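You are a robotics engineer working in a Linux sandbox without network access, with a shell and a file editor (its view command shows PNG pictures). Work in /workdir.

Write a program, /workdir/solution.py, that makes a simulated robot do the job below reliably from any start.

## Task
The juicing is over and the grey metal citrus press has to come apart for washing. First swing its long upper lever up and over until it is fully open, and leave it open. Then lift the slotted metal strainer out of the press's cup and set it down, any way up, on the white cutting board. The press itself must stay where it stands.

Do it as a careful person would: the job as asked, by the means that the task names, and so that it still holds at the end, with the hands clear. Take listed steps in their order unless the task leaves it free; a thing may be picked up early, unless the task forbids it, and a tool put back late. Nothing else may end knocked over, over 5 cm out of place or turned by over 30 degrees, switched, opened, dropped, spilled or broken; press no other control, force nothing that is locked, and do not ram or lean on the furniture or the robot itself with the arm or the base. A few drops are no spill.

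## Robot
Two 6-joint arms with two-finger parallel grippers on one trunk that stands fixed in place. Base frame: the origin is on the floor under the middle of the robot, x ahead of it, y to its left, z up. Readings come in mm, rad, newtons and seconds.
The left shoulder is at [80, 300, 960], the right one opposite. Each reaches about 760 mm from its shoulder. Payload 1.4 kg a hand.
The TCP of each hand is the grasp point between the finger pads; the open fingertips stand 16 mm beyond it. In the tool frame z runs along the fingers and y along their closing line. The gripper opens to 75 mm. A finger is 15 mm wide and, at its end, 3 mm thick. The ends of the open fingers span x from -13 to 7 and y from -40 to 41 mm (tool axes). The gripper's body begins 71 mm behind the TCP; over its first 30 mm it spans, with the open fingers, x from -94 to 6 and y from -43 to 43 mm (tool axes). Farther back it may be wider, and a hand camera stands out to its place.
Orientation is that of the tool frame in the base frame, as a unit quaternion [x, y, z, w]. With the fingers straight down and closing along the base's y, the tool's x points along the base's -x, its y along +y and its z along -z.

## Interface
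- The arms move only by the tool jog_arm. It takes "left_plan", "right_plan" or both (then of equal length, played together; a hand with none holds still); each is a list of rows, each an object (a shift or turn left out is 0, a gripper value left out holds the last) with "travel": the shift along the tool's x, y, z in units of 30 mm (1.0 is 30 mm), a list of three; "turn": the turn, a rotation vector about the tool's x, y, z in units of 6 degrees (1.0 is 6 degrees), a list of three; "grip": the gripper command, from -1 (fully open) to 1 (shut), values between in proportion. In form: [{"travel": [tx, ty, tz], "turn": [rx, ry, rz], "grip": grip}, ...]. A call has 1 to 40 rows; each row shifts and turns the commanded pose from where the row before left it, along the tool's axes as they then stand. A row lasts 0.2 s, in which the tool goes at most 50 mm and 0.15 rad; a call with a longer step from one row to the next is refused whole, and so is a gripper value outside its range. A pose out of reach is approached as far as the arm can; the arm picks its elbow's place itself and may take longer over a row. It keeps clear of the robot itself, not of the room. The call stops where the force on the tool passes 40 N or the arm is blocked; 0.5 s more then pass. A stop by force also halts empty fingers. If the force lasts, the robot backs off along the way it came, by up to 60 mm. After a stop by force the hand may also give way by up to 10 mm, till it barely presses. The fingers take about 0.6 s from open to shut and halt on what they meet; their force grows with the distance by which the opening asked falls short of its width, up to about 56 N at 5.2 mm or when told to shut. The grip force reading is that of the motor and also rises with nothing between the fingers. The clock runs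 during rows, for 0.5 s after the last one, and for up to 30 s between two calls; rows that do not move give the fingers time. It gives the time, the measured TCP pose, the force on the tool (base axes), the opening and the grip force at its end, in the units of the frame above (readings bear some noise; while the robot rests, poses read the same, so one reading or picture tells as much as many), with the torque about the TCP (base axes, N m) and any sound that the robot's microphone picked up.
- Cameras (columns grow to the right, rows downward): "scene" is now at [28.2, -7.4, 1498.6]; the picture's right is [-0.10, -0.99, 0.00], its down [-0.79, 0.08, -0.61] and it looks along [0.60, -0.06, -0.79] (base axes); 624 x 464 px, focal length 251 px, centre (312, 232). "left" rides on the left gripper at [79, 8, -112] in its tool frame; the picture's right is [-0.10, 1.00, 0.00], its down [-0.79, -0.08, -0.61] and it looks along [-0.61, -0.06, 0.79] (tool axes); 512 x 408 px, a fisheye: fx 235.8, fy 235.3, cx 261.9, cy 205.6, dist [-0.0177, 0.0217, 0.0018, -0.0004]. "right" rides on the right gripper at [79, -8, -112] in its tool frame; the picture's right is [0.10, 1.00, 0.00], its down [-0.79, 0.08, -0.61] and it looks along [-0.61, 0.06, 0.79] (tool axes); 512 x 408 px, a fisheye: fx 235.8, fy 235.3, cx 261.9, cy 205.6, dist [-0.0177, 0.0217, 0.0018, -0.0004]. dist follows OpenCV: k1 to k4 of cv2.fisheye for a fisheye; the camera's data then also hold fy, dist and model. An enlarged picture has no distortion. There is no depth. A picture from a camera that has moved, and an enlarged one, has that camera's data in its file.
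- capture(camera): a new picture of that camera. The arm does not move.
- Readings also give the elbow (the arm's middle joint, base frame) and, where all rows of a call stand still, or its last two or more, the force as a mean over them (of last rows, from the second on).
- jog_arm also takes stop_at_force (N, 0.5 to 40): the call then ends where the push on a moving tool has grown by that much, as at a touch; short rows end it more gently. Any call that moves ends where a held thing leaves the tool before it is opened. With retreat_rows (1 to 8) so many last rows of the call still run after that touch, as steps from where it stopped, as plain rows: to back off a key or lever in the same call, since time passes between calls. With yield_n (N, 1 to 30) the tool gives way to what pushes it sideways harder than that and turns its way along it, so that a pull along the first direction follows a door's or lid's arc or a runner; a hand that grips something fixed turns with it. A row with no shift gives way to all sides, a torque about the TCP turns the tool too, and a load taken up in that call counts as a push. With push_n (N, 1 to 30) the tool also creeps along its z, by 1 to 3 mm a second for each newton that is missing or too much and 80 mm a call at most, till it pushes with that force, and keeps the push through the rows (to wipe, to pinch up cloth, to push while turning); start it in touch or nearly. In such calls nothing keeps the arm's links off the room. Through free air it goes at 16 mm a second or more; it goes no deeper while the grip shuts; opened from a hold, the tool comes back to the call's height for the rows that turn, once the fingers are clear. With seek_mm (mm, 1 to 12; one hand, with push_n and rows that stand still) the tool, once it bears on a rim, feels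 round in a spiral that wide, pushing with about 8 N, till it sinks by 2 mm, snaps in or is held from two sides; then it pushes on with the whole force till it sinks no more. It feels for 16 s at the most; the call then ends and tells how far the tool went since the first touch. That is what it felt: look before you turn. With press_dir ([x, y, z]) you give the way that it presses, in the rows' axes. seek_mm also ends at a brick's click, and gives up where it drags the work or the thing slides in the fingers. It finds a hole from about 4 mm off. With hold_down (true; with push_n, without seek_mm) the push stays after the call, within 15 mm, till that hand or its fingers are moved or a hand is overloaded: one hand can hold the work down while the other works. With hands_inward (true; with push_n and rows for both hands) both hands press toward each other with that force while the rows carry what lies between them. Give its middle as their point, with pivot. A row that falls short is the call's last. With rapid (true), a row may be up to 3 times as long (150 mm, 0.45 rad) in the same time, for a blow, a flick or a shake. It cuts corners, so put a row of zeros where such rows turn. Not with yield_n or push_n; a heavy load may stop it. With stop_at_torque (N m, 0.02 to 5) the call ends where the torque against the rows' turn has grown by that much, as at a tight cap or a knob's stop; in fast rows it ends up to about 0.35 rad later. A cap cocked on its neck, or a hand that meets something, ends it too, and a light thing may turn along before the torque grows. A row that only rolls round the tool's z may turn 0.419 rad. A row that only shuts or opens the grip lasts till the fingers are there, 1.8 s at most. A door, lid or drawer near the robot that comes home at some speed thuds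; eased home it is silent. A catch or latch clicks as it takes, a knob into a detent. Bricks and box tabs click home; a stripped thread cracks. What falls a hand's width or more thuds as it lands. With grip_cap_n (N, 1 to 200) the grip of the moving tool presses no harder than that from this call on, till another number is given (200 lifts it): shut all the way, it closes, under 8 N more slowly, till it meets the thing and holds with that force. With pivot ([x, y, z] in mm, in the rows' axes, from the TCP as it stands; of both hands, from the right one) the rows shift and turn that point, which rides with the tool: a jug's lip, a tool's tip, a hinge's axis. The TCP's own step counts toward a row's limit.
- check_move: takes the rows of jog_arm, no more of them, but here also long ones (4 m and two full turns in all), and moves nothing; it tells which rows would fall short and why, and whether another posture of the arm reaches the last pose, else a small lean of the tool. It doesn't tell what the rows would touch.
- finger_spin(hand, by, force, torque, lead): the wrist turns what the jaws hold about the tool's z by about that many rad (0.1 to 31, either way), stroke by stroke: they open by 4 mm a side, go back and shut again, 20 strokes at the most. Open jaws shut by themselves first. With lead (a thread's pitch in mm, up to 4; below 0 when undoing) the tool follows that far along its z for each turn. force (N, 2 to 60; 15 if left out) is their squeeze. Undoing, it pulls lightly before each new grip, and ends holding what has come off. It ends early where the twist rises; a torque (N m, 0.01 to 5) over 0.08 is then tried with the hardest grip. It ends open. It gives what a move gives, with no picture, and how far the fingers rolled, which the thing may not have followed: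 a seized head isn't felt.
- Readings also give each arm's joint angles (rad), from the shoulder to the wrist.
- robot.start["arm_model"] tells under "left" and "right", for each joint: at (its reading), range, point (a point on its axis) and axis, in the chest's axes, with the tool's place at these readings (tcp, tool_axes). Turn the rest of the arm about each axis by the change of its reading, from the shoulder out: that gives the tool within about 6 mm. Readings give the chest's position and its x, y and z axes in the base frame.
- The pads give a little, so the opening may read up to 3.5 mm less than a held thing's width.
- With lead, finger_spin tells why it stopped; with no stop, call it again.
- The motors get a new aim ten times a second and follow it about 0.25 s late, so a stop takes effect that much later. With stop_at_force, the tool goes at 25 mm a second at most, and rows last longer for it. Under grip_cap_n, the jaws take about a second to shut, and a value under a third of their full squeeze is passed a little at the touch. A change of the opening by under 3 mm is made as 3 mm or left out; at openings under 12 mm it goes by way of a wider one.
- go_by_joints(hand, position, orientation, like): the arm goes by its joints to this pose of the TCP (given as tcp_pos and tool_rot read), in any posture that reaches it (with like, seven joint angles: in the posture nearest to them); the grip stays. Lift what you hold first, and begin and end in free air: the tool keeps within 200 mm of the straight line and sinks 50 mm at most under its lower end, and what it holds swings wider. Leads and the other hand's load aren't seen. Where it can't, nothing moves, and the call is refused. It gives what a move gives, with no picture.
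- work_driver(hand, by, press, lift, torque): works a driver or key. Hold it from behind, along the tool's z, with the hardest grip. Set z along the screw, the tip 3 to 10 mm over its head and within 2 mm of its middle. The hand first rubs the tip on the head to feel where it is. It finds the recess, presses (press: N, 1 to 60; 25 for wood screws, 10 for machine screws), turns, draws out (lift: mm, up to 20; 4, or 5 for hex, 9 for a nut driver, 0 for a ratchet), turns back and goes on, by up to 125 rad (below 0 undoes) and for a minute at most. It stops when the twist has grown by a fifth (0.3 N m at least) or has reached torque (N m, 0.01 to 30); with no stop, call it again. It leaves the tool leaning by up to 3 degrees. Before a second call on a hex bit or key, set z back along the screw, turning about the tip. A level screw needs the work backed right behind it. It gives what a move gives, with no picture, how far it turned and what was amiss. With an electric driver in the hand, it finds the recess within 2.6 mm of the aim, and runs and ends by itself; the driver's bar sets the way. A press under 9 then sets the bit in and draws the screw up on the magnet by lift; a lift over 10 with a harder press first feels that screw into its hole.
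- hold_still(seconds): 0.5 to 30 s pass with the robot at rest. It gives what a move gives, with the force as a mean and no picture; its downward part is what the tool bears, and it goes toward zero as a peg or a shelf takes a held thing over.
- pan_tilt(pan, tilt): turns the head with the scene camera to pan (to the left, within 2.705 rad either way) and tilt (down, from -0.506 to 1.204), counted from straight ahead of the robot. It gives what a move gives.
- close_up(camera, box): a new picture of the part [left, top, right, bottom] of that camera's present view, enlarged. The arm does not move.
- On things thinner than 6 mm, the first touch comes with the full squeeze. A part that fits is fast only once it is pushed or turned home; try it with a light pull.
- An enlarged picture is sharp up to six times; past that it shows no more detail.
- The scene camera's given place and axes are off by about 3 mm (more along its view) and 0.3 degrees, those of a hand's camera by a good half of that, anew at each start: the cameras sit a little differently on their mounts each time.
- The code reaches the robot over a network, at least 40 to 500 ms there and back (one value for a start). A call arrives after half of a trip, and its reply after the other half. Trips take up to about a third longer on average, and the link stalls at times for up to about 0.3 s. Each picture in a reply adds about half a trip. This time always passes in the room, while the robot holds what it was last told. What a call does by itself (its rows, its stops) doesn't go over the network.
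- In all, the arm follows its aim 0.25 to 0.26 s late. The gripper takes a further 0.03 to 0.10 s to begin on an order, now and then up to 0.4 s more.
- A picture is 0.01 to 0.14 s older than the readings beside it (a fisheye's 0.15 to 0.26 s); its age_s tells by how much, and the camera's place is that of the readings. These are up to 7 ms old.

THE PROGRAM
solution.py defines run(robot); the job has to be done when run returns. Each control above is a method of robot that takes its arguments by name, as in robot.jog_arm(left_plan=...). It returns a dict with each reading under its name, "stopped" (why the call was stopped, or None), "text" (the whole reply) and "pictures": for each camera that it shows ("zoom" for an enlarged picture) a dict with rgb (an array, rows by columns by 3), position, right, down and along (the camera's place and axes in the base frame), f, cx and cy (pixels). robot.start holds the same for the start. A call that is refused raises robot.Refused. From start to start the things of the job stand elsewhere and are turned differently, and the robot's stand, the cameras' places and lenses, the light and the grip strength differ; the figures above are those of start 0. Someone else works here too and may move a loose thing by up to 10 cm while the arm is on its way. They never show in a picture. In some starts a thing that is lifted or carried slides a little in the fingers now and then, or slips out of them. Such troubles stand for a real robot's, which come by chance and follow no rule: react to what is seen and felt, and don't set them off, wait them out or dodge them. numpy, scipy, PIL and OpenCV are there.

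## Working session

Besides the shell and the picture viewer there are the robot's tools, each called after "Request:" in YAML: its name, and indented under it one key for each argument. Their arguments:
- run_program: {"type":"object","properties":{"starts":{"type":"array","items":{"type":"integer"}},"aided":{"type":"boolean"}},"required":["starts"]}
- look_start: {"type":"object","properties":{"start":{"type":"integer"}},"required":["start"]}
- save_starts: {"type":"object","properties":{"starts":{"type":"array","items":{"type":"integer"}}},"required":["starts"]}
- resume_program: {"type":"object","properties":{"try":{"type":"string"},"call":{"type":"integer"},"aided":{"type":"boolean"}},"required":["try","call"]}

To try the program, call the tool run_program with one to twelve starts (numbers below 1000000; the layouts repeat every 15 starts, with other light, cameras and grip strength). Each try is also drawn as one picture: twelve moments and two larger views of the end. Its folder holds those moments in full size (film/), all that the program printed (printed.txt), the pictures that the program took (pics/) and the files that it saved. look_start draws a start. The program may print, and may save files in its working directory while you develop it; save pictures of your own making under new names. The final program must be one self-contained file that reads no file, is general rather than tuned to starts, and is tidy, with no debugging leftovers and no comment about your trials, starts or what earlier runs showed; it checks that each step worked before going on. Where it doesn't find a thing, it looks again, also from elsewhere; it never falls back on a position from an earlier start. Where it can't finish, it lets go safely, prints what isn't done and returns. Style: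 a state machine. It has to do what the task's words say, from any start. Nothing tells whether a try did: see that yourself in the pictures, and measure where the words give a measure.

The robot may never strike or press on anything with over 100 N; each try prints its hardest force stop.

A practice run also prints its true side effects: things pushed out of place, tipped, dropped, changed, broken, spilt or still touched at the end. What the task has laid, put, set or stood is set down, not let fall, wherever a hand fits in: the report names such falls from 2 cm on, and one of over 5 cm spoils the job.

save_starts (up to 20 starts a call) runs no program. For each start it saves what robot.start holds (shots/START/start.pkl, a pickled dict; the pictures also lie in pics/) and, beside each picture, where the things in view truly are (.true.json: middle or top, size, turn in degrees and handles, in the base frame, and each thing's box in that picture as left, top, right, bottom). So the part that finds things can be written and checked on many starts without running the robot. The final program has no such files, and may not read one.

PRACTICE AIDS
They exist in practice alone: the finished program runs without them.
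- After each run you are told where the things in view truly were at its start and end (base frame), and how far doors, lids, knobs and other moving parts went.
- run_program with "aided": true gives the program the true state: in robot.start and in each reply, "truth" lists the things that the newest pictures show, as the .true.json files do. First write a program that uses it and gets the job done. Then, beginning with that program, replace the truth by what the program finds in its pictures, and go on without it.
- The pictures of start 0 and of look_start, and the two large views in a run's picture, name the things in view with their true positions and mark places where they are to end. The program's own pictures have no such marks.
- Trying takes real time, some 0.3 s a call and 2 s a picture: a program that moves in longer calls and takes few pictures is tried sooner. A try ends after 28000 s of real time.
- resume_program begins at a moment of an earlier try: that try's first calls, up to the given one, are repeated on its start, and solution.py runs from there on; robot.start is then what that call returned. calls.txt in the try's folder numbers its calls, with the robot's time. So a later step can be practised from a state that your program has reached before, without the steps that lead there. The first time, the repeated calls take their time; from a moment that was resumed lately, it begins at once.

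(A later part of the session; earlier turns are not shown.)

View /tmp/m.png

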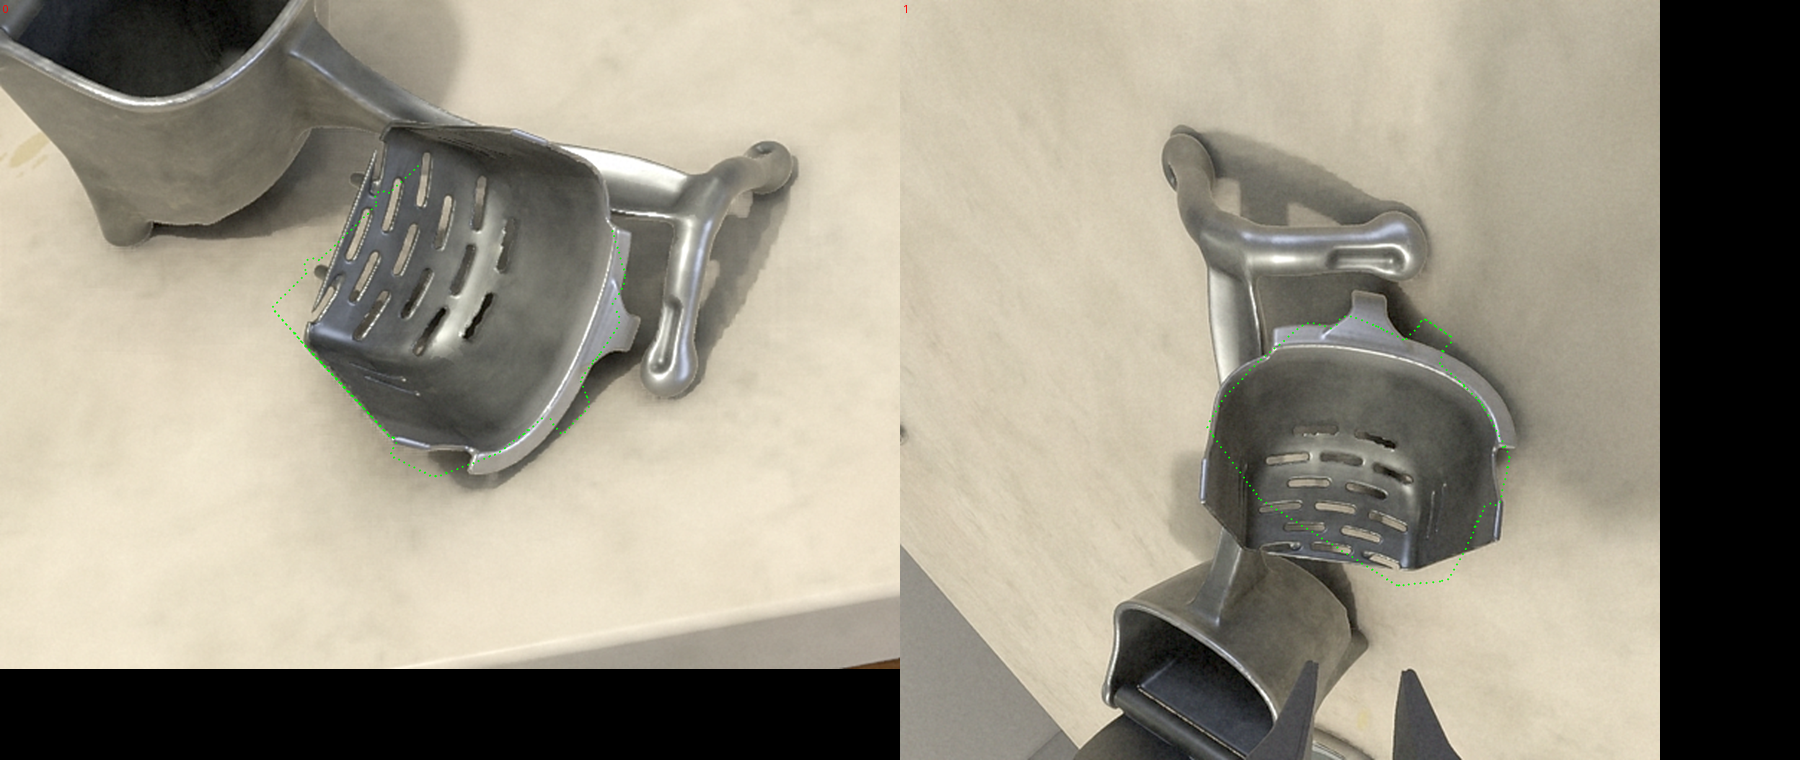

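```bash
cd /workdir/dev && ls && wc -l c_*.py t_*.py && cat build.sh && cat c_job.py
```

```text
an1.py
an2.py
an3.py
ba0.py
build.sh
c_arm.py
c_find.py
c_geom.py
c_job.py
c_press.py
c_vision.py
cams0.pkl
core.py
d_drop.py
d_log.py
e2.py
e3.py
e4.py
e5.py
e6.py
e7.py
ed.py
f1.pkl
f1.py
full.py
k1.py
kin.py
lg.sh
lib.py
m1.pkl
m1.py
m2.log
m2.pkl
m2.py
mfit.py
mk.sh
mont.py
old_job1.py
ov.py
ov2.py
rect.py
resume.py
s0.py
s1.pkl
s1.py
s2.pkl
s2.py
sm.sh
st.py
t1.py
t2.py
t3.py
t4.py
t5.py
t6.py
t7.py
t_press.py
t_rest.py
tables.py
x_bot.py
xa.py
xb.py
  197 c_arm.py
  182 c_find.py
  116 c_geom.py
  407 c_job.py
   36 c_press.py
  194 c_vision.py
   34 t_press.py
   20 t_rest.py
 1186 total
#!/bin/bash
cd /workdir/dev; ./mk.sh
cat core.py c_job.py > full.py
if [ "$1" = final ]; then cp full.py ../solution.py; else cat full.py d_log.py > ../solution.py; fi
python -m py_compile ../solution.py


# ---------------------------------------------------------------- the job

PARKED = {"left": pointing((300, 380, 1075), 15, 62), "right": pointing((250, -490, 1060), -45, 70)}
HEAD_POSES = [(-0.2, 0.82), (0.2, 0.9), (-0.6, 0.8)]
OPEN_ENOUGH = FULL_SWING - 3.5
MOST_VISITS = 5
FINGERTIP = 16
HOOK_GRIP = np.array([71.3, 0.0, 72.0])
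HOOK_DIP = 22
WATCHING = pointing((66, -220, 120), 90, 28) @ shift(-79, -8, 112)
AROUND_CUP = [(0, 45, 100), (0, -45, 100), (10, 40, 0), (10, -40, 0), (15, 0, 150), (120, 0, 30)]
AROUND_HANDLES = [(0, 45, 100), (0, -45, 100), (10, -40, 0), (65, 0, 125), (190, 45, 0), (190, -45, 0),
                  (190, 0, 80)]
AROUND_PROFILE = list(product((-15, 125), (0,), (5, 135)))
AROUND_STRAINER = list(product((0, 80), (-55, 55), (5, 98)))
# Grips on a lying strainer: the fingertips' place, their closing line, the way that they point,
# by how many degrees they may lean from that, and their opening.
PICKS = [((70, 0, 73), (0, 1, 0), (-1, 0, -0.15), 45, 30), ((69, 0, 75), (0, 0, 1), (-1, 0, 0), 45, 36),
         *[((27, 36 * side, 58), (0.08, side, -0.15), (1, 0, -1), 55, 34) for side in (1, -1)],
         *[((17, 13.8 * side, 21), line, (0, 0, 1), 55, 18) for side in (1, -1) for line in np.eye(3)[:2]]]


def fork(swing, back=0):
    """The pose, in the press's frame, of fingers that lie on either side of the lever's grip."""
    dip = np.interp(swing, (0, 60), (10, 0))
    level = pointing((148, 8, HINGE[2]), 90, dip) @ spin("z", 90) @ shift(0, 0, -back)
    return spin("y", 7 - swing, HINGE) @ level


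def pinch(place, dip):
    """The pose, in the strainer's frame, of fingers whose tips are at this place beside the hook."""
    return pointing(place, 180, dip) @ shift(0, 0, -FINGERTIP)


def drawn_back(hand, distance):
    return hand @ shift(0, 0, -distance)


def fingertips(hand, frame):
    return apply(inv(frame) @ hand, (0, 0, FINGERTIP))


class Job:
    """A state machine: each state is a method that gives the next one.

    The arms do not lie quite where they are read, so a hand works by what its own camera sees:
    self.work is the pose of the thing in work as that hand finds it.
    """

    def __init__(self, robot):
        link = Link(robot)
        self.head, self.left, self.right = Head(link), Arm(link, "left"), Arm(link, "right")
        self.board = Board()
        self.press, self.swing = None, 0.0
        self.before, self.strainer, self.upright = None, None, ON_ITS_BACK
        self.out_of_cup, self.laid_down = False, False
        self.profile, self.backdrop, self.seat, self.hook_grip = None, None, np.eye(4), HOOK_GRIP
        self.work, self.in_hand = None, None

    def run(self, state):
        visits = Counter()
        while state:
            visits[state.__name__] += 1
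            if visits[state.__name__] > MOST_VISITS * (3 if state in (self.survey, self.back_off) else 1):
                state = self.give_up
            try:
                state = state()
            except Setback as setback:
                print(f"{state.__name__}: {setback}")
                state = self.back_off

    # ---- looking

    def find_press(self):
        known = [] if self.press is None else [apply(self.press, PRESS_MIDDLE)]
        for pan, tilt in HEAD_POSES:
            overview = self.head.overview(pan, tilt)
            for spot in known + dark_spots(overview, COUNTER_HEIGHT + PRESS_MIDDLE[2])[:8]:
                view = self.head.close_up(spot, 165)
                press, swing, score = fit_press(view, match_press(view, spot))
                if score > 0.52:
                    place = view.on_level(view.project(press[:3, 3]), COUNTER_HEIGHT)
                    self.press, self.swing = pose(place) @ spin("z", heading(press[:3, 0])), swing
                    return
        raise Setback("the press is nowhere to be seen")

    def overviews(self):
        """The head's present picture, then new ones from its other poses."""
        yield self.head.view
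        for pan, tilt in HEAD_POSES[::-1]:
            yield self.head.overview(pan, tilt)

    def find_board(self):
        if not any(self.board.find(overview) for overview in self.overviews()):
            raise Setback("the board is nowhere to be seen")

    def find_strainer(self):
        """Looks for the strainer among the dark things that were not there while it sat in the cup."""
        for overview in self.overviews():
            spots = dark_spots(overview, COUNTER_HEIGHT + 35, self.before)
            for spot in [spot for spot in spots if np.linalg.norm(spot - self.press[:3, 3]) < 750][:3]:
                view = self.head.close_up(spot, 90)
                view.hide(placed(self.press, press_shape(self.swing)))
                level = COUNTER_HEIGHT + BOARD_THICKNESS * (self.board.margin(spot) > 0)
                strainer, score = fit_strainer(view, spot, level)
                if score > 0.48:
                    self.strainer = strainer
                    return True
        return False

    def sight(self, arm, shape, guess, around, what):
        """A thing's pose as this hand's camera sees it."""
        view = arm.look_at(apply(guess, around))
        spread = (7, 7, 7, 3.5, 3.5, 3.5)
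        found = [view.fit(shape, guess, arm.pose, spread)]
        if found[0][1] < 0.48:
            found += [view.fit(shape, view.pose @ spin(axis, degrees) @ inv(view.pose) @ guess, arm.pose, spread)
                      for axis, degrees in product("xy", (-4, 4))]
        seen, score = max(found, key=lambda f: f[1])
        if score < 0.42:
            raise Setback(f"the {what} is not where it was seen before")
        return seen

    def sight_press(self, arm, guess, around):
        return self.sight(arm, press_shape(self.swing) + placed(self.seat, HOOK), guess, around, "press")

    def sight_hook(self, guess, from_the_side=True):
        """The seated strainer's pose for the right hand; the side view gives its depth and height."""
        arm = self.right
        strainer = self.sight_press(arm, guess @ inv(self.seat), AROUND_CUP) @ self.seat
        if from_the_side:
            hand = self.profile @ inv(strainer) @ arm.pose
            view = self.left.look_at(apply(self.profile, AROUND_PROFILE))
            view.against(self.backdrop)
            view.hide(placed(hand, finger_parts(arm.gap, 2, 3)), 2)
            seen, score = view.fit(finger_parts(arm.gap, 0, 2), hand, drawn_back(hand, -FINGERTIP),
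                                   (4, 0.3, 4, 0.3, 1, 0.3))
            if score > 0.6:
                error = fingertips(hand, self.profile) - fingertips(seen, self.profile)
                strainer = strainer @ pose(error * (1, 0, 1))
        return strainer

    def sight_lying(self, guess, _):
        return self.sight(self.right, STRAINER, guess, AROUND_STRAINER, "strainer")

    def sight_load(self):
        """Checks that the strainer is still held and renews its pose in the hand, where it may slide."""
        arm = self.right
        if not self.holding():
            raise Setback("the strainer has slipped out of the fingers")
        view = arm.look_at(apply(arm.pose @ self.in_hand, AROUND_STRAINER))
        tip = drawn_back(arm.pose, 4 - FINGERTIP)
        guesses = [tip @ spin("y", slide) @ inv(tip) @ arm.pose @ self.in_hand for slide in range(-20, 41, 10)]
        seen, score = max((view.fit(STRAINER, guess, tip, (2, 2, 2, 3, 4, 3)) for guess in guesses),
                          key=lambda f: f[1])
        if score > 0.45:
            self.in_hand = inv(arm.pose) @ seen

    # ---- helpers for moving

    def holding(self):
        return self.in_hand is not None and self.right.gap > 1

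    def park(self, arm):
        if apart(arm.pose, PARKED[arm.side])[0] > 25:
            if arm.pose[2, 3] < COUNTER_HEIGHT + 90:
                arm.move(raised(arm.aim, COUNTER_HEIGHT + 95 - arm.pose[2, 3]))
            arm.travel(PARKED[arm.side])

    def close_in(self, grip, sight, stops, tolerance):
        """Brings the right fingers to a grip on the strainer by these stops, with a look after each."""
        arm = self.right
        run_up = arm.run_up(self.work @ grip)
        for number, back in enumerate(stops + (0,) * 7):
            goal = drawn_back(self.work @ grip, back)
            arm.arrive(blend(arm.pose, goal, 0.7) if number > len(stops) else goal, run_up)
            self.work = sight(self.work, back < 25)
            miss = np.abs(fingertips(arm.pose, self.work) - fingertips(grip, np.eye(4))) / tolerance
            if miss.max() < 1 + 0.25 * max(number - len(stops) - 2, 0):
                return
        raise Setback("the fingers do not settle at their grip")

    def take_hold(self, strainer):
        arm = self.right
        arm.set_gap(0)
        self.in_hand = inv(arm.pose) @ strainer
        if not self.holding():
            raise Setback("the fingers have missed the strainer")

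    def resting(self, spot, height):
        """The reachable hand pose that holds the strainer this high over a spot, nearly as it will lie."""
        arm = self.right
        up = self.in_hand[:3, :3] @ self.upright[2, :3]
        flat = np.degrees(np.arctan2(-up[2], -up[0])) % 360

        def hand(dip):
            T = pointing((0, 0, 0), heading(spot - arm.shoulder), dip)
            T = pose(spot - apply(T @ self.in_hand, STRAINER_MIDDLE)) @ T
            return raised(T, spot[2] + height - lowest(T @ self.in_hand, STRAINER))

        return arm.first_in_reach(map(hand, np.arange(max(flat, 55), 30, -2)), "the free spot on the board")

    def best_pick(self):
        """The grip on the lying strainer that the right arm can take most squarely, its line and opening."""
        arm, picks = self.right, []
        azimuth = heading(self.strainer[:3, 3] - arm.shoulder)
        for pick, aside, dip, flip in product(PICKS, range(-90, 91, 15), range(90, 30, -5), (1, -1)):
            place, line, way, leeway, gap = pick
            along = self.strainer[:3, :3].T @ pointing((0, 0, 0), azimuth + aside, dip)[:3, 2]
            line = unit(line) * flip
            x = unit(np.cross(line, along))
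            lean, askew = np.degrees([np.arccos(along @ unit(way)), np.arcsin(abs(along @ line))])
            if lean < leeway and askew < 40 and x @ self.strainer[2, :3] < 0.3:
                grip = drawn_back(pose(place, np.c_[x, np.cross(along, x), along]), FINGERTIP)
                picks.append((2 * askew + 0.5 * lean - 0.5 * dip, grip, line, gap))
        press = np.vstack(placed(self.press, press_shape(self.swing)))[::3]
        for _, grip, line, gap in sorted(picks, key=lambda p: p[0]):
            way = [drawn_back(self.strainer @ grip, back) for back in (0, 60)]
            if all(arm.reaches(hand) and lowest(hand, hand_shape(gap)) > COUNTER_HEIGHT + 18
                   and clearance(hand_shape(gap), apply(inv(hand), press)) > 8 for hand in way):
                return grip, line, gap
        raise Setback("the strainer lies out of reach")

    # ---- states

    def get_ready(self):
        for arm in (self.left, self.right):
            self.park(arm)
            arm.calibrate()
        return self.survey

    def survey(self):
        """With the hands out of the way, sees what is left to do."""
        self.find_press()
        if self.swing < OPEN_ENOUGH:
            return self.fork_lever
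        self.find_board()
        if self.before is None:
            self.before = self.head.view
        elif self.find_strainer():
            if not self.laid_down or self.board.margin(apply(self.strainer, STRAINER_MIDDLE)) < 35:
                return self.pick_up
            print("The lever is open and the strainer lies on the board.")
            return None
        return self.give_up if self.out_of_cup else self.watch_hook

    def fork_lever(self):
        arm = self.left
        arm.set_gap(34)
        arm.travel(raised(self.press @ fork(self.swing, 75), 70))
        self.work = self.sight_press(arm, self.press, AROUND_HANDLES)
        for back in (70, 40):
            arm.home_in(self.work @ fork(self.swing, back), step=20)
            self.work = self.sight_press(arm, self.work, AROUND_HANDLES)
        arm.home_in(self.work @ fork(self.swing))
        arm.set_gap(23)
        return self.swing_lever

    def swing_lever(self):
        arm, end = self.left, FULL_SWING - 1
        arm.move(*[self.work @ fork(swing) for swing in np.linspace(self.swing, end, 38)[1:]])
        arm.set_gap(55)
        arm.move(self.work @ fork(end, 50), raised(self.work @ fork(end, 100), 20), step=20)
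        self.park(arm)
        return self.survey

    def watch_hook(self):
        """The left camera takes the side view of the strainer's hook that will guide the right hand."""
        arm, shape = self.left, press_shape(self.swing)
        arm.set_gap(75)
        arm.travel(self.press @ WATCHING)
        press = self.sight_press(arm, self.press, AROUND_PROFILE)
        arm.home_in(press @ WATCHING, step=20)
        press = self.sight_press(arm, press, AROUND_PROFILE)
        view = self.backdrop = arm.look_at(apply(press, AROUND_PROFILE))
        press, _ = view.fit(shape + HOOK, press, press @ pose(HOOK_GRIP), (2, 1, 2, 0.5, 1, 0.5))
        view.hide(placed(press, shape), 2)
        hooks = (view.fit(HOOK, guess, guess @ pose(HOOK_GRIP), (2, 0.3, 3, 0.3, 0.5, 0.3))
                 for guess in (raised(press, height) for height in (0, 10, 20, 30)))
        self.profile = next((hook for hook, score in hooks if score > 0.55), press)
        self.seat, self.hook_grip = inv(press) @ self.profile, HOOK_GRIP
        return self.reach_hook

    def reach_hook(self):
        arm, strainer = self.right, self.press @ self.seat
        arm.set_gap(22)
        arm.travel(raised(drawn_back(strainer @ pinch(HOOK_GRIP, 15), 80), 55))
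        self.work = self.sight_hook(strainer, False)
        self.close_in(pinch(self.hook_grip, HOOK_DIP), self.sight_hook, (45, 20, 7), (1.0, 1.8, 1.8))
        return self.pinch_hook

    def pinch_hook(self):
        """A light pinch tells by its width whether the pads lie on the hook's straight part."""
        arm = self.right
        for _ in range(3):
            arm.set_gap(0, 15)
            if arm.gap < 3 or 8 < arm.gap < 11.3:
                break
            self.hook_grip = self.hook_grip + (1.2 * np.sign(arm.gap - 10), 0, 0)
            arm.set_gap(22)
            self.close_in(pinch(self.hook_grip, HOOK_DIP), self.sight_hook, (), (1.0, 1.8, 1.8))
        self.take_hold(self.work)
        return self.lift_out

    def lift_out(self):
        arm = self.right
        offset = arm.aim @ inv(arm.pose)
        arm.move(*[arm.first_in_reach((offset @ self.work @ pinch(self.hook_grip + (out, 0, up), dip)
                                       for dip in range(HOOK_DIP, 0, -2)), "the way out of the cup")
                   for out, up in ((0, 12), (1, 32), (4, 52), (9, 72), (15, 100), (45, 115))], step=8)
        self.sight_load()
        self.out_of_cup = True
        return self.carry

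    def pick_up(self):
        """Takes up a strainer that has fallen, to set it down properly."""
        arm = self.right
        self.out_of_cup, self.laid_down = True, False
        grip, line, gap = self.best_pick()
        arm.set_gap(gap)
        near = drawn_back(self.strainer @ grip, 60)
        arm.travel(arm.first_in_reach((raised(near, up) for up in (40, 20, 0)), "the strainer"))
        self.work = self.sight_lying(self.strainer, False)
        self.close_in(grip, self.sight_lying, (35, 15), (2.5, 2.5, 2.5))
        arm.set_gap(0, 15)
        squared = turn(np.cross(line, grip[:3, 1]), fingertips(grip, np.eye(4)))
        self.upright = self.strainer
        self.take_hold(self.work @ squared)
        homeward = unit(arm.shoulder - arm.pose[:3, 3])
        lifted = arm.first_in_reach((raised(pose(homeward * back) @ arm.aim, 130) for back in range(0, 120, 10)),
                                    "the way up")
        arm.move(blend(arm.aim, lifted, 0.3), lifted, step=10)
        self.sight_load()
        return self.carry

    def carry(self):
        arm = self.right
        self.park(self.left)
        arm.travel(self.resting(self.board.free_spot(arm.shoulder), 85), step=30)
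        self.board.follow(self.head.look())
        self.sight_load()
        return self.set_down

    def set_down(self):
        arm = self.right
        spot = self.board.free_spot(arm.shoulder)
        arm.travel(self.resting(spot, 35), step=15)
        self.sight_load()
        goal = self.resting(spot, 0)
        arm.home_in(blend(self.resting(spot, 22), goal, 0.5), step=6)
        arm.home_in(raised(goal, -6), step=4)
        clear = self.resting(spot, 50)
        self.laid_down = self.holding()
        self.let_go()
        arm.travel(clear, step=15)
        self.park(arm)
        return self.survey

    def let_go(self):
        self.in_hand = None
        self.right.set_gap(max(self.right.gap, 34))

    def withdraw(self):
        """Opens both hands, draws them back along their fingers and parks them."""
        self.let_go()
        self.left.set_gap(max(self.left.gap, 55))
        for arm in (self.right, self.left):
            if apart(arm.pose, PARKED[arm.side])[0] > 25:
                way = [goal for goal in (drawn_back(arm.pose, 40), raised(drawn_back(arm.pose, 70), 30))
                       if arm.reaches(goal)]
                arm.attempt(*way, step=15)
                self.park(arm)

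    def lower_load(self):
        """Lowers a held strainer until what lies beneath bears it."""
        if self.holding():
            arm = self.right
            height = lowest(arm.pose @ self.in_hand, STRAINER) - COUNTER_HEIGHT
            if not self.out_of_cup:
                height = (arm.pose @ self.in_hand)[2, 3] - self.work[2, 3]
            arm.attempt(raised(arm.pose, -height), step=5, stop_at_force=12)

    def back_off(self):
        """After a setback: a strainer that is safely held goes on its way, else all begins with a new look."""
        if self.holding() and self.out_of_cup:
            return self.carry
        self.lower_load()
        self.withdraw()
        return self.survey

    def give_up(self):
        try:
            self.lower_load()
            self.withdraw()
        except Setback as setback:
            print(f"The hands could not be parked: {setback}")
        if self.swing < OPEN_ENOUGH:
            print("Not done: the lever is not fully open.")
        print("Not done: the strainer has not been seen lying on the board.")
        return None


def run(robot):
    job = Job(robot)
    job.run(job.get_ready)
```

```bash
cd /workdir/dev && cat c_find.py
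```

```text
# ---------------------------------------------------------------- finding things

CELL = 4
GRID = np.stack(np.meshgrid(np.arange(240.0, 900, CELL), np.arange(-760.0, 600, CELL), indexing="ij"), -1)


def from_above(view, height):
    """Maps of the level at this height: how light (log) and how bluish each cell of GRID looks."""
    pixels = view.project(np.dstack([GRID, np.full(GRID.shape[:2], height)])) - 0.5
    rgb = cv2.remap(view.rgb, pixels.astype(np.float32), None, cv2.INTER_LINEAR,
                    borderMode=cv2.BORDER_REPLICATE)
    rgb = cv2.GaussianBlur(rgb.astype(np.float32) + 8, (0, 0), 0.8)
    return np.log(rgb.mean(-1)), np.log(rgb[..., 2] / rgb[..., 0])


def darkness(light):
    """How much darker each cell is than what lies all around it."""
    return cv2.morphologyEx(light, cv2.MORPH_BLACKHAT, np.ones((140 // CELL,) * 2))


def dark_grey(view, height):
    light, blue = from_above(view, height)
    grey = np.abs(blue - np.median(blue[light > np.median(light)]) - 0.1) < 0.4
    return np.minimum(darkness(light), 1) * grey


def dark_spots(view, height, earlier=None):
    """The places of fist-sized dark grey things at about this height, but for those of an earlier view."""
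    dark = dark_grey(view, height)
    if earlier is not None:
        dark = np.maximum(dark - cv2.dilate(dark_grey(earlier, height), np.ones((3, 3))), 0)
    weight = cv2.GaussianBlur(dark, (0, 0), 22 / CELL)
    peaks = np.argwhere((weight == cv2.dilate(weight, np.ones((15, 15)))) & (weight > 0.2))
    return [np.r_[GRID[i, j], height] for i, j in sorted(peaks, key=lambda p: -weight[tuple(p)])]


def around(view, spot, count):
    """How many pixels 30 mm span at a spot, and a grid of shifts by up to as many."""
    span = 30 * view.f / np.linalg.norm(spot - view.pose[:3, 3])
    return span, np.stack(np.meshgrid(*[np.linspace(-span, span, count)] * 2), -1).reshape(-1, 1, 2)


def match_press(view, spot):
    """The heading and place around a spot in which the press's body best matches the picture."""
    span, offsets = around(view, spot, 25)
    found = [(0, pose(spot - PRESS_MIDDLE))]
    for yaw in range(0, 360, 6):
        T = pose(spot) @ spin("z", yaw) @ pose(-PRESS_MIDDLE)
        points, normals = view.outline(placed(T, BODY), span / 5)
        if len(points) > 12:
            merit = view.agreement(view.project(points) + offsets, normals, span / 7)
            best = view.on_level(view.project(spot) + offsets[merit.argmax(), 0], spot[2])
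            found.append((merit.max(), pose(best - spot) @ T))
    return max(found, key=lambda f: f[0])[1]


def match_strainer(view, spot, level):
    """Tries the strainer every way round near a spot on this level; gives the best poses that differ."""
    span, offsets = around(view, spot, 15)
    sight, centre, found = unit(spot - view.pose[:3, 3]), view.project(spot), []
    for direction in directions(200):
        T = pose(spot) @ swivel(direction, sight) @ pose(-STRAINER_MIDDLE)
        points, normals = view.outline(placed(T, STRAINER), span / 4, whole=True)
        for roll in range(0, 360, 10):
            R = spin("z", roll)[:2, :2]
            uv = centre + (view.project(points) - centre) @ R.T
            merit = view.agreement(uv + offsets, normals @ R.T, span / 5)
            found.append((merit.max(), centre + offsets[merit.argmax(), 0], turn(sight * np.radians(roll), spot) @ T))
    poses = []
    for _, pixel, T in sorted(found, key=lambda f: -f[0])[:400]:
        if len(poses) < 24 and all(apart(T, other)[1] > 19 for other in poses):
            poses.append(pose(view.on_level(pixel, spot[2] + level - lowest(T, STRAINER)) - spot) @ T)
    return poses


def fit_press(view, guess):
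    """The press's pose, its lever's swing and their score, from a close-up of the scene."""
    def fit(swing, press):
        for spread in ((10, 10, 3, 0.3, 0.3, 4), (5, 5, 3, 0.3, 0.3, 2)):
            press, score = view.fit(press_shape(swing), press, press @ pose(PRESS_MIDDLE), spread)
        return press, swing, score

    at_stop = max((fit(swing, guess) for swing in (0, FULL_SWING)), key=lambda f: f[2])
    press, swing = at_stop[0], lever_swing(view, at_stop[0])
    return max(at_stop, fit(swing, press), key=lambda f: f[2]) if abs(swing - at_stop[1]) > 2 else at_stop


def lever_swing(view, press):
    """How far the lever is swung open, in degrees."""
    def merit(swing, reach):
        points, normals = view.outline(placed(press, press_shape(swing)), 5)
        return view.agreement(view.project(points), normals, reach) * len(points) ** 0.3

    rough = max(np.linspace(0, FULL_SWING, 48), key=lambda swing: merit(swing, 7))
    return float(max(np.clip(rough + np.arange(-3, 3.1, 0.5), 0, FULL_SWING), key=lambda swing: merit(swing, 3)))


def fit_strainer(view, spot, level):
    """The poses, with their scores and the best first, that a strainer near a spot on this level may have."""
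    found = []
    for strainer in match_strainer(view, spot, level):
        for spread in (9, 4):
            frame = pose(apply(strainer, STRAINER_MIDDLE), view.pose[:3, :3])
            strainer, score = view.fit(STRAINER, strainer, frame, (5, 5, 10, spread, spread, spread))
        if view.contrast(placed(strainer, STRAINER)) > 0.1:
            found.append((strainer, score))
    found.sort(key=lambda f: -f[1])
    return [f for i, f in enumerate(found) if all(apart(f[0], other)[1] > 10 for other, _ in found[:i])]


class Board:
    """The cutting board's pose, and the points of it that something else takes up."""

    def __init__(self):
        self.pose, self.taken = None, np.zeros((0, 2))

    def find(self, view):
        """Finds the board and what lies on it, in a picture with no arm before it."""
        light, blue = from_above(view, COUNTER_HEIGHT + BOARD_THICKNESS)
        found = self.match(blue + 0.3 * light)
        if found is not None:
            self.pose = found
            self.taken = self.cells(self.yellow(blue) | (darkness(light) > 0.6))
        return found is not None

    def follow(self, view):
        """Follows the board, and the fruit on it, if they have been moved since."""
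        light, blue = from_above(view, COUNTER_HEIGHT + BOARD_THICKNESS)
        found = self.match(blue + 0.3 * light)
        for candidate in [] if found is None else [found, found @ spin("z", 180)]:
            distance, angle = apart(self.pose, candidate)
            if 20 < distance < 140 and angle < 40:
                self.pose = candidate
        self.taken = np.vstack([self.taken, self.cells(self.yellow(blue))])

    def inside(self):
        return self.margin(np.dstack([GRID, 0 * GRID[..., 0]])) > 10

    def yellow(self, blue):
        return blue < np.median(blue[self.inside()]) - 0.5

    def cells(self, chosen):
        return (GRID[chosen & self.inside()] - self.pose[:2, 3]) @ self.pose[:2, :2]

    @staticmethod
    def match(paleness):
        """The pose of a board-sized rectangle that is paler inside, or None."""
        slope = np.dstack([cv2.Sobel(paleness, cv2.CV_32F, *d) for d in ((0, 1), (1, 0))])
        slope /= np.linalg.norm(slope, axis=-1, keepdims=True) + 0.08
        span = np.arange(-60, 61) * CELL
        cells = np.stack(np.meshgrid(span, span, indexing="ij"), -1)
        found = []
        for yaw in range(0, 180, 2):
            axes = spin("z", yaw)[:2, :2]
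            beyond = np.abs(cells @ axes) - BOARD_SIZE / 2
            rim = np.exp(-(beyond / 5) ** 2) * (beyond[..., ::-1] < -12)
            inward = (-np.sign(cells @ axes) * rim) @ axes.T / rim.sum()
            score = sum(cv2.filter2D(slope[..., i], -1, inward[..., i], borderType=cv2.BORDER_CONSTANT)
                        for i in range(2))
            found.append((score.max(), GRID.reshape(-1, 2)[score.argmax()], yaw))
        score, place, yaw = max(found, key=lambda f: f[0])
        return shift(*place, COUNTER_HEIGHT + BOARD_THICKNESS) @ spin("z", yaw) if score > 0.3 else None

    def margin(self, points):
        """How far points lie inside the board's edge."""
        return (BOARD_SIZE / 2 - np.abs(apply(inv(self.pose), points)[..., :2])).min(-1)

    def room(self, points):
        """How far points lie from the board's edge and from what is on it."""
        if not len(self.taken):
            return self.margin(points)
        nearest = cKDTree(self.taken).query(apply(inv(self.pose), points)[..., :2])[0]
        return np.minimum(self.margin(points), nearest)

    def free_spot(self, shoulder):
        """Of the roomiest spots, the one nearest to the arm."""
        xs, ys = (np.arange(-side / 2, side / 2, 5) for side in BOARD_SIZE)
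        spots = apply(self.pose, [(x, y, 0) for x, y in product(xs, ys)])
        merit = np.minimum(self.room(spots), 85) - 0.1 * np.linalg.norm(spots - shoulder, axis=1)
        return spots[merit.argmax()]
```

```bash
cd /workdir/dev && cat c_geom.py t_press.py t_rest.py c_press.py | cut -c1-200
```

```text
import cv2
import numpy as np
from scipy.spatial import ConvexHull, cKDTree
from scipy.spatial.transform import Rotation

UP = np.array([0.0, 0.0, 1.0])


# ---------------------------------------------------------------- geometry

def unit(v):
    return np.asarray(v, float) / np.linalg.norm(v)


def pose(place=(0, 0, 0), axes=np.eye(3)):
    T = np.eye(4)
    T[:3, :3], T[:3, 3] = axes, place
    return T


def shift(x, y, z):
    return pose((x, y, z))


def turn(vector, about=(0, 0, 0)):
    """The turn by a rotation vector (rad) about a point."""
    R = cv2.Rodrigues(np.asarray(vector, float))[0]
    return pose(about - R @ about, R)


def swivel(a, b, about=(0, 0, 0)):
    """The shortest turn that takes one direction into another."""
    axis = np.cross(unit(a), unit(b)) + 1e-12
    return turn(unit(axis) * np.arctan2(np.linalg.norm(axis), unit(a) @ unit(b)), about)


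def spin(axis, degrees, about=(0, 0, 0)):
    return turn(np.radians(degrees) * np.eye(3)["xyz".index(axis)], about)


def raised(T, height):
    return shift(0, 0, height) @ T


def inv(T):
    return pose(-T[:3, :3].T @ T[:3, 3], T[:3, :3].T)


def apply(T, points):
    return np.asarray(points, float) @ T[:3, :3].T + T[:3, 3]


def rotvec(R):
    return Rotation.from_matrix(R).as_rotvec()


def heading(v):
    return float(np.degrees(np.arctan2(v[1], v[0])))


def pointing(place, azimuth, dip):
    """A tool pose with level jaws, the camera beneath, that points along azimuth and dips."""
    return pose(place) @ spin("z", azimuth) @ spin("y", 90 + dip)


def blend(A, B, share):
    R = A[:3, :3] @ turn(share * rotvec(A[:3, :3].T @ B[:3, :3]))[:3, :3]
    return pose(A[:3, 3] + share * (B[:3, 3] - A[:3, 3]), R)


def apart(A, B):
    """Distance (mm) and angle (degrees) between two poses."""
    angle = np.linalg.norm(rotvec(A[:3, :3].T @ B[:3, :3]))
    return float(np.linalg.norm(A[:3, 3] - B[:3, 3])), float(np.degrees(angle))


# ---------------------------------------------------------------- shapes
# A shape is a list of convex parts. A part is the hull of some ellipsoids, each given as
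# (x, y, z, rx, ry, rz) in mm, and everything is mirrored in the plane y = 0.

def directions(count):
    k = np.arange(count) + 0.5
    h, phi = 1 - 2 * k / count, np.pi * (1 + 5 ** 0.5) * k
    return np.c_[np.sqrt(1 - h * h) * np.cos(phi), h, np.sqrt(1 - h * h) * np.sin(phi)]


def unit_ball():
    t = np.linspace(0, 2 * np.pi, 40, endpoint=False)
    ring = np.c_[np.cos(t), np.sin(t), 0 * t]
    return np.vstack([directions(130)] + [np.roll(ring, i, axis=1) for i in range(3)])


def solid(nodes, pair=False):
    """One hull across the mirror plane or, as a pair, one on either side of it."""
    half = np.vstack([np.array(n[:3]) + unit_ball() * n[3:] for n in nodes])
    halves = [half, half * [1, -1, 1]]
    return [p[ConvexHull(p).vertices] for p in (halves if pair else [np.vstack(halves)])]


def chain(nodes, pair=False):
    return [p for i in range(len(nodes) - 1) for p in solid(nodes[i:i + 2], pair)]


def placed(T, shape):
    return [apply(T, part) for part in shape]


def lowest(T, shape):
    return min(part[:, 2].min() for part in placed(T, shape))


def clearance(shape, points):
    """Roughly how far the nearest of the points lies outside a shape."""
    planes = [ConvexHull(part).equations for part in shape]
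    return min((points @ p[:, :3].T + p[:, 3]).max(1).min() for p in planes)

CUP = [
    (6.1, 32.5, 10, 2.7, 4.9, 2.8), (27.9, 18.1, 18.5, 19.6, 17.4, 12.3),
    (30.5, 2.1, 25.7, 24.4, 20, 14.1), (33.5, 16.8, 48.1, 21.6, 22, 10), (36, 2, 48, 23, 20, 10),
    (36.5, 20.1, 78.2, 24.4, 25.2, 1.9), (40.4, 2.3, 79.4, 25.4, 25.1, 1.9),
    (1, 38.6, 78.5, 2.2, 3.1, 3.4)]
CHEEK = [
    (0, 43.3, 92, 8.6, 1.9, 7.1), (22.9, 40.2, 79.2, 4.6, 0.8, 4.9),
    (2.4, 38.9, 53.6, 3.3, 2.7, 4.1)]
ROLLER = [
    (0, 38.2, 92, 6.7, 2, 6), (5.5, 35.8, 94.7, 5.1, 2, 5.6)]
LEG = [
    (9, 33.9, 2.6, 7, 5.8, 3), (8.9, 34, 15, 6.5, 4.7, 4.2)]
HANDLE = [
    (59.5, 2.5, 51.8, 4.5, 3.3, 20.7), (72.2, 2.5, 46.5, 4.6, 3, 12),
    (87.6, 2.3, 40.8, 5, 3.2, 6.8), (106.3, 3, 35.4, 6, 1.8, 4.1),
    (130.4, 4.8, 31.1, 5.2, 3.7, 4.8), (153.7, 5.8, 31.6, 5.8, 3.8, 4.9),
    (172, 4.2, 32.8, 4, 3.5, 3.6)]
ARCH = [
    (178.5, 2.9, 31.6, 5.7, 6.5, 6.7), (180.1, 14.7, 27.7, 5.4, 6.4, 4.4),
    (180.8, 24.8, 19.1, 5.1, 5.2, 4.7), (181, 33.3, 11, 5.8, 5, 5)]
TOE = [
    (182, 37.9, 6.5, 9, 9.7, 6.5)]
TAB = [
    (62.6, 5.8, 81.5, 1.2, 1.6, 2.3), (71.3, 4.1, 81, 1.9, 1, 0.7),
    (77.1, 4.7, 75.9, 0.7, 1.1, 0.6), (77.2, 3.1, 68.7, 1.2, 0.7, 1.6)]
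LEVER = [
    (20.9, 4.2, 83, 10.7, 2.2, 10.8), (38.6, 4.6, 102.6, 8.8, 1.6, 10.5),
    (52, 4.7, 111.1, 10, 1, 10.5), (64.2, 5, 114.5, 11.3, 0.6, 9.7),
    (76.1, 4.6, 110.1, 8.8, 1.8, 9.4), (92.4, 5.1, 95, 7.6, 2.3, 7.7),
    (105.7, 5.4, 85.6, 7.3, 3, 5.9), (124.7, 6.2, 79.7, 5.8, 3.3, 5.1),
    (151.3, 7.8, 75.6, 5.8, 3.2, 4.6), (168, 7.4, 73.6, 5.2, 3, 4.4),
    (182.5, 3.2, 72.5, 3.6, 4, 3.9)]
PLATE = [
    (-7.2, 34.7, 99.8, 2.5, 2.6, 3.3), (-4.6, 1.6, 123.5, 3.1, 29.9, 28)]
SHELL = [
    (10.3, 42.4, 89.3, 0.5, 0.5, 1.1), (19.1, 42.2, 89.7, 0.8, 0.5, 0.5),
    (11, 41.6, 84.6, 1.1, 0.6, 5.5), (36.7, 41.2, 80.4, 0.7, 0.6, 1.3),
    (14.5, 31.8, 26.3, 2.8, 0.5, 0.7), (33.5, 30, 46.3, 4, 2, 6),
    (24.6, 30.4, 29.7, 8.7, 2.5, 3.9), (50.1, 30.2, 81, 6.3, 6.1, 0.7),
    (43.6, 23.8, 49.3, 7.6, 4.8, 10.5), (32.5, 22.9, 32.5, 9.7, 10.3, 4.7),
    (56.6, 12.1, 80.4, 5.3, 4.4, 0.5), (48.7, 12, 52.2, 6.8, 7.6, 8.9),
    (38.2, 18, 38.3, 10.8, 13.5, 4.9), (58.8, 1.6, 80.8, 4.3, 2, 0.9),
    (44.5, 5, 47.1, 8.8, 2, 11.8), (15.8, 11.8, 24.7, 3.7, 5.1, 0.5)]
FLANGE = [
    (40.5, 41.5, 81.8, 1.5, 3.6, 1.3), (51.5, 37, 81.3, 4.6, 4.2, 1.3),
    (60, 22.5, 81.3, 3.7, 4.2, 1.3), (62.7, 14.1, 81.3, 2.7, 4.2, 1.3),
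    (63.1, 0, 81.3, 4.1, 4.2, 1.3)]
PEG = [
    (16.8, 13.8, 12.9, 1.9, 2, 0.5), (17.1, 13.8, 23.2, 2.3, 2.4, 1)]
FINGER = [
    (-3.5, 0.6, 16), (6.2, 0.7, 15.9), (-4.5, 2.5, 15.5), (6.6, 2.5, 16.1), (-12.6, 0.6, 7.1),
    (7.4, 0.3, 7), (-12, 6, 5), (6.3, 7, -7.8), (-43.3, 0.8, -25), (7, 0.5, -25),
    (-24.9, 18.2, -25), (5, 14.7, -25), (-86, 0.5, -60), (7, 0.5, -60), (-60, 34, -60),
    (5, 30, -60)]

# The press's frame lies on the counter under the hinge, x along the handles, y along the hinge.
# The strainer's frame is that of the press while it sits in the cup.
HINGE = (0, 0, 92)
FULL_SWING = 143
BODY = (solid(CUP) + solid(CHEEK, pair=True) + solid(ROLLER) + solid(LEG, pair=True)
        + chain(HANDLE) + chain(ARCH, pair=True) + solid(TOE, pair=True))
SHUT_LEVER = chain(LEVER) + placed(spin("y", 163, HINGE), solid(PLATE))
HOOK = chain(TAB)
SCOOP = (solid(SHELL[0:4], pair=True) + solid(SHELL[2:7], pair=True)
         + solid(SHELL[3:4] + SHELL[5:13], pair=True) + solid(SHELL[10:15])
         + solid([SHELL[i] for i in (4, 6, 9, 12, 14, 15)]))
RIM = chain(FLANGE, pair=True)[1::2] + chain(FLANGE[2:], pair=True)[::2] + HOOK
STRAINER = SCOOP + RIM + solid(PEG, pair=True)
PRESS_MIDDLE = np.array([30.0, 0.0, 72.0])
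STRAINER_MIDDLE = np.array([38.0, 0.0, 54.0])
ON_ITS_BACK, ON_ITS_DOME, ON_ITS_RIM = spin("y", -88), spin("y", 46), spin("y", 171)
BOARD_SIZE = np.array([380.0, 260.0])
BOARD_THICKNESS = 11
COUNTER_HEIGHT = 910


def press_shape(swing):
    return BODY + placed(spin("y", -swing, HINGE), SHUT_LEVER)


def finger_parts(gap, first, last):
    """Both fingers in the tool's frame, between two of their four cross sections."""
    nodes = [(x, y + gap / 2, z, 0.5, 0.5, 0.5) for x, y, z in FINGER]
    return [p for i in range(first, last) for p in solid(nodes[4 * i:4 * i + 8], pair=True)]


def hand_shape(gap):
    """The fingers, the gripper's body and the camera on its stalk."""
    return (finger_parts(gap, 0, 3) + solid([(-44, 20, -85, 52, 28, 22), (0, 0, -190, 45, 45, 45)])
            + solid([(0, 0, -150, 15, 15, 15), (79, 0, -112, 22, 28, 22)]))
```

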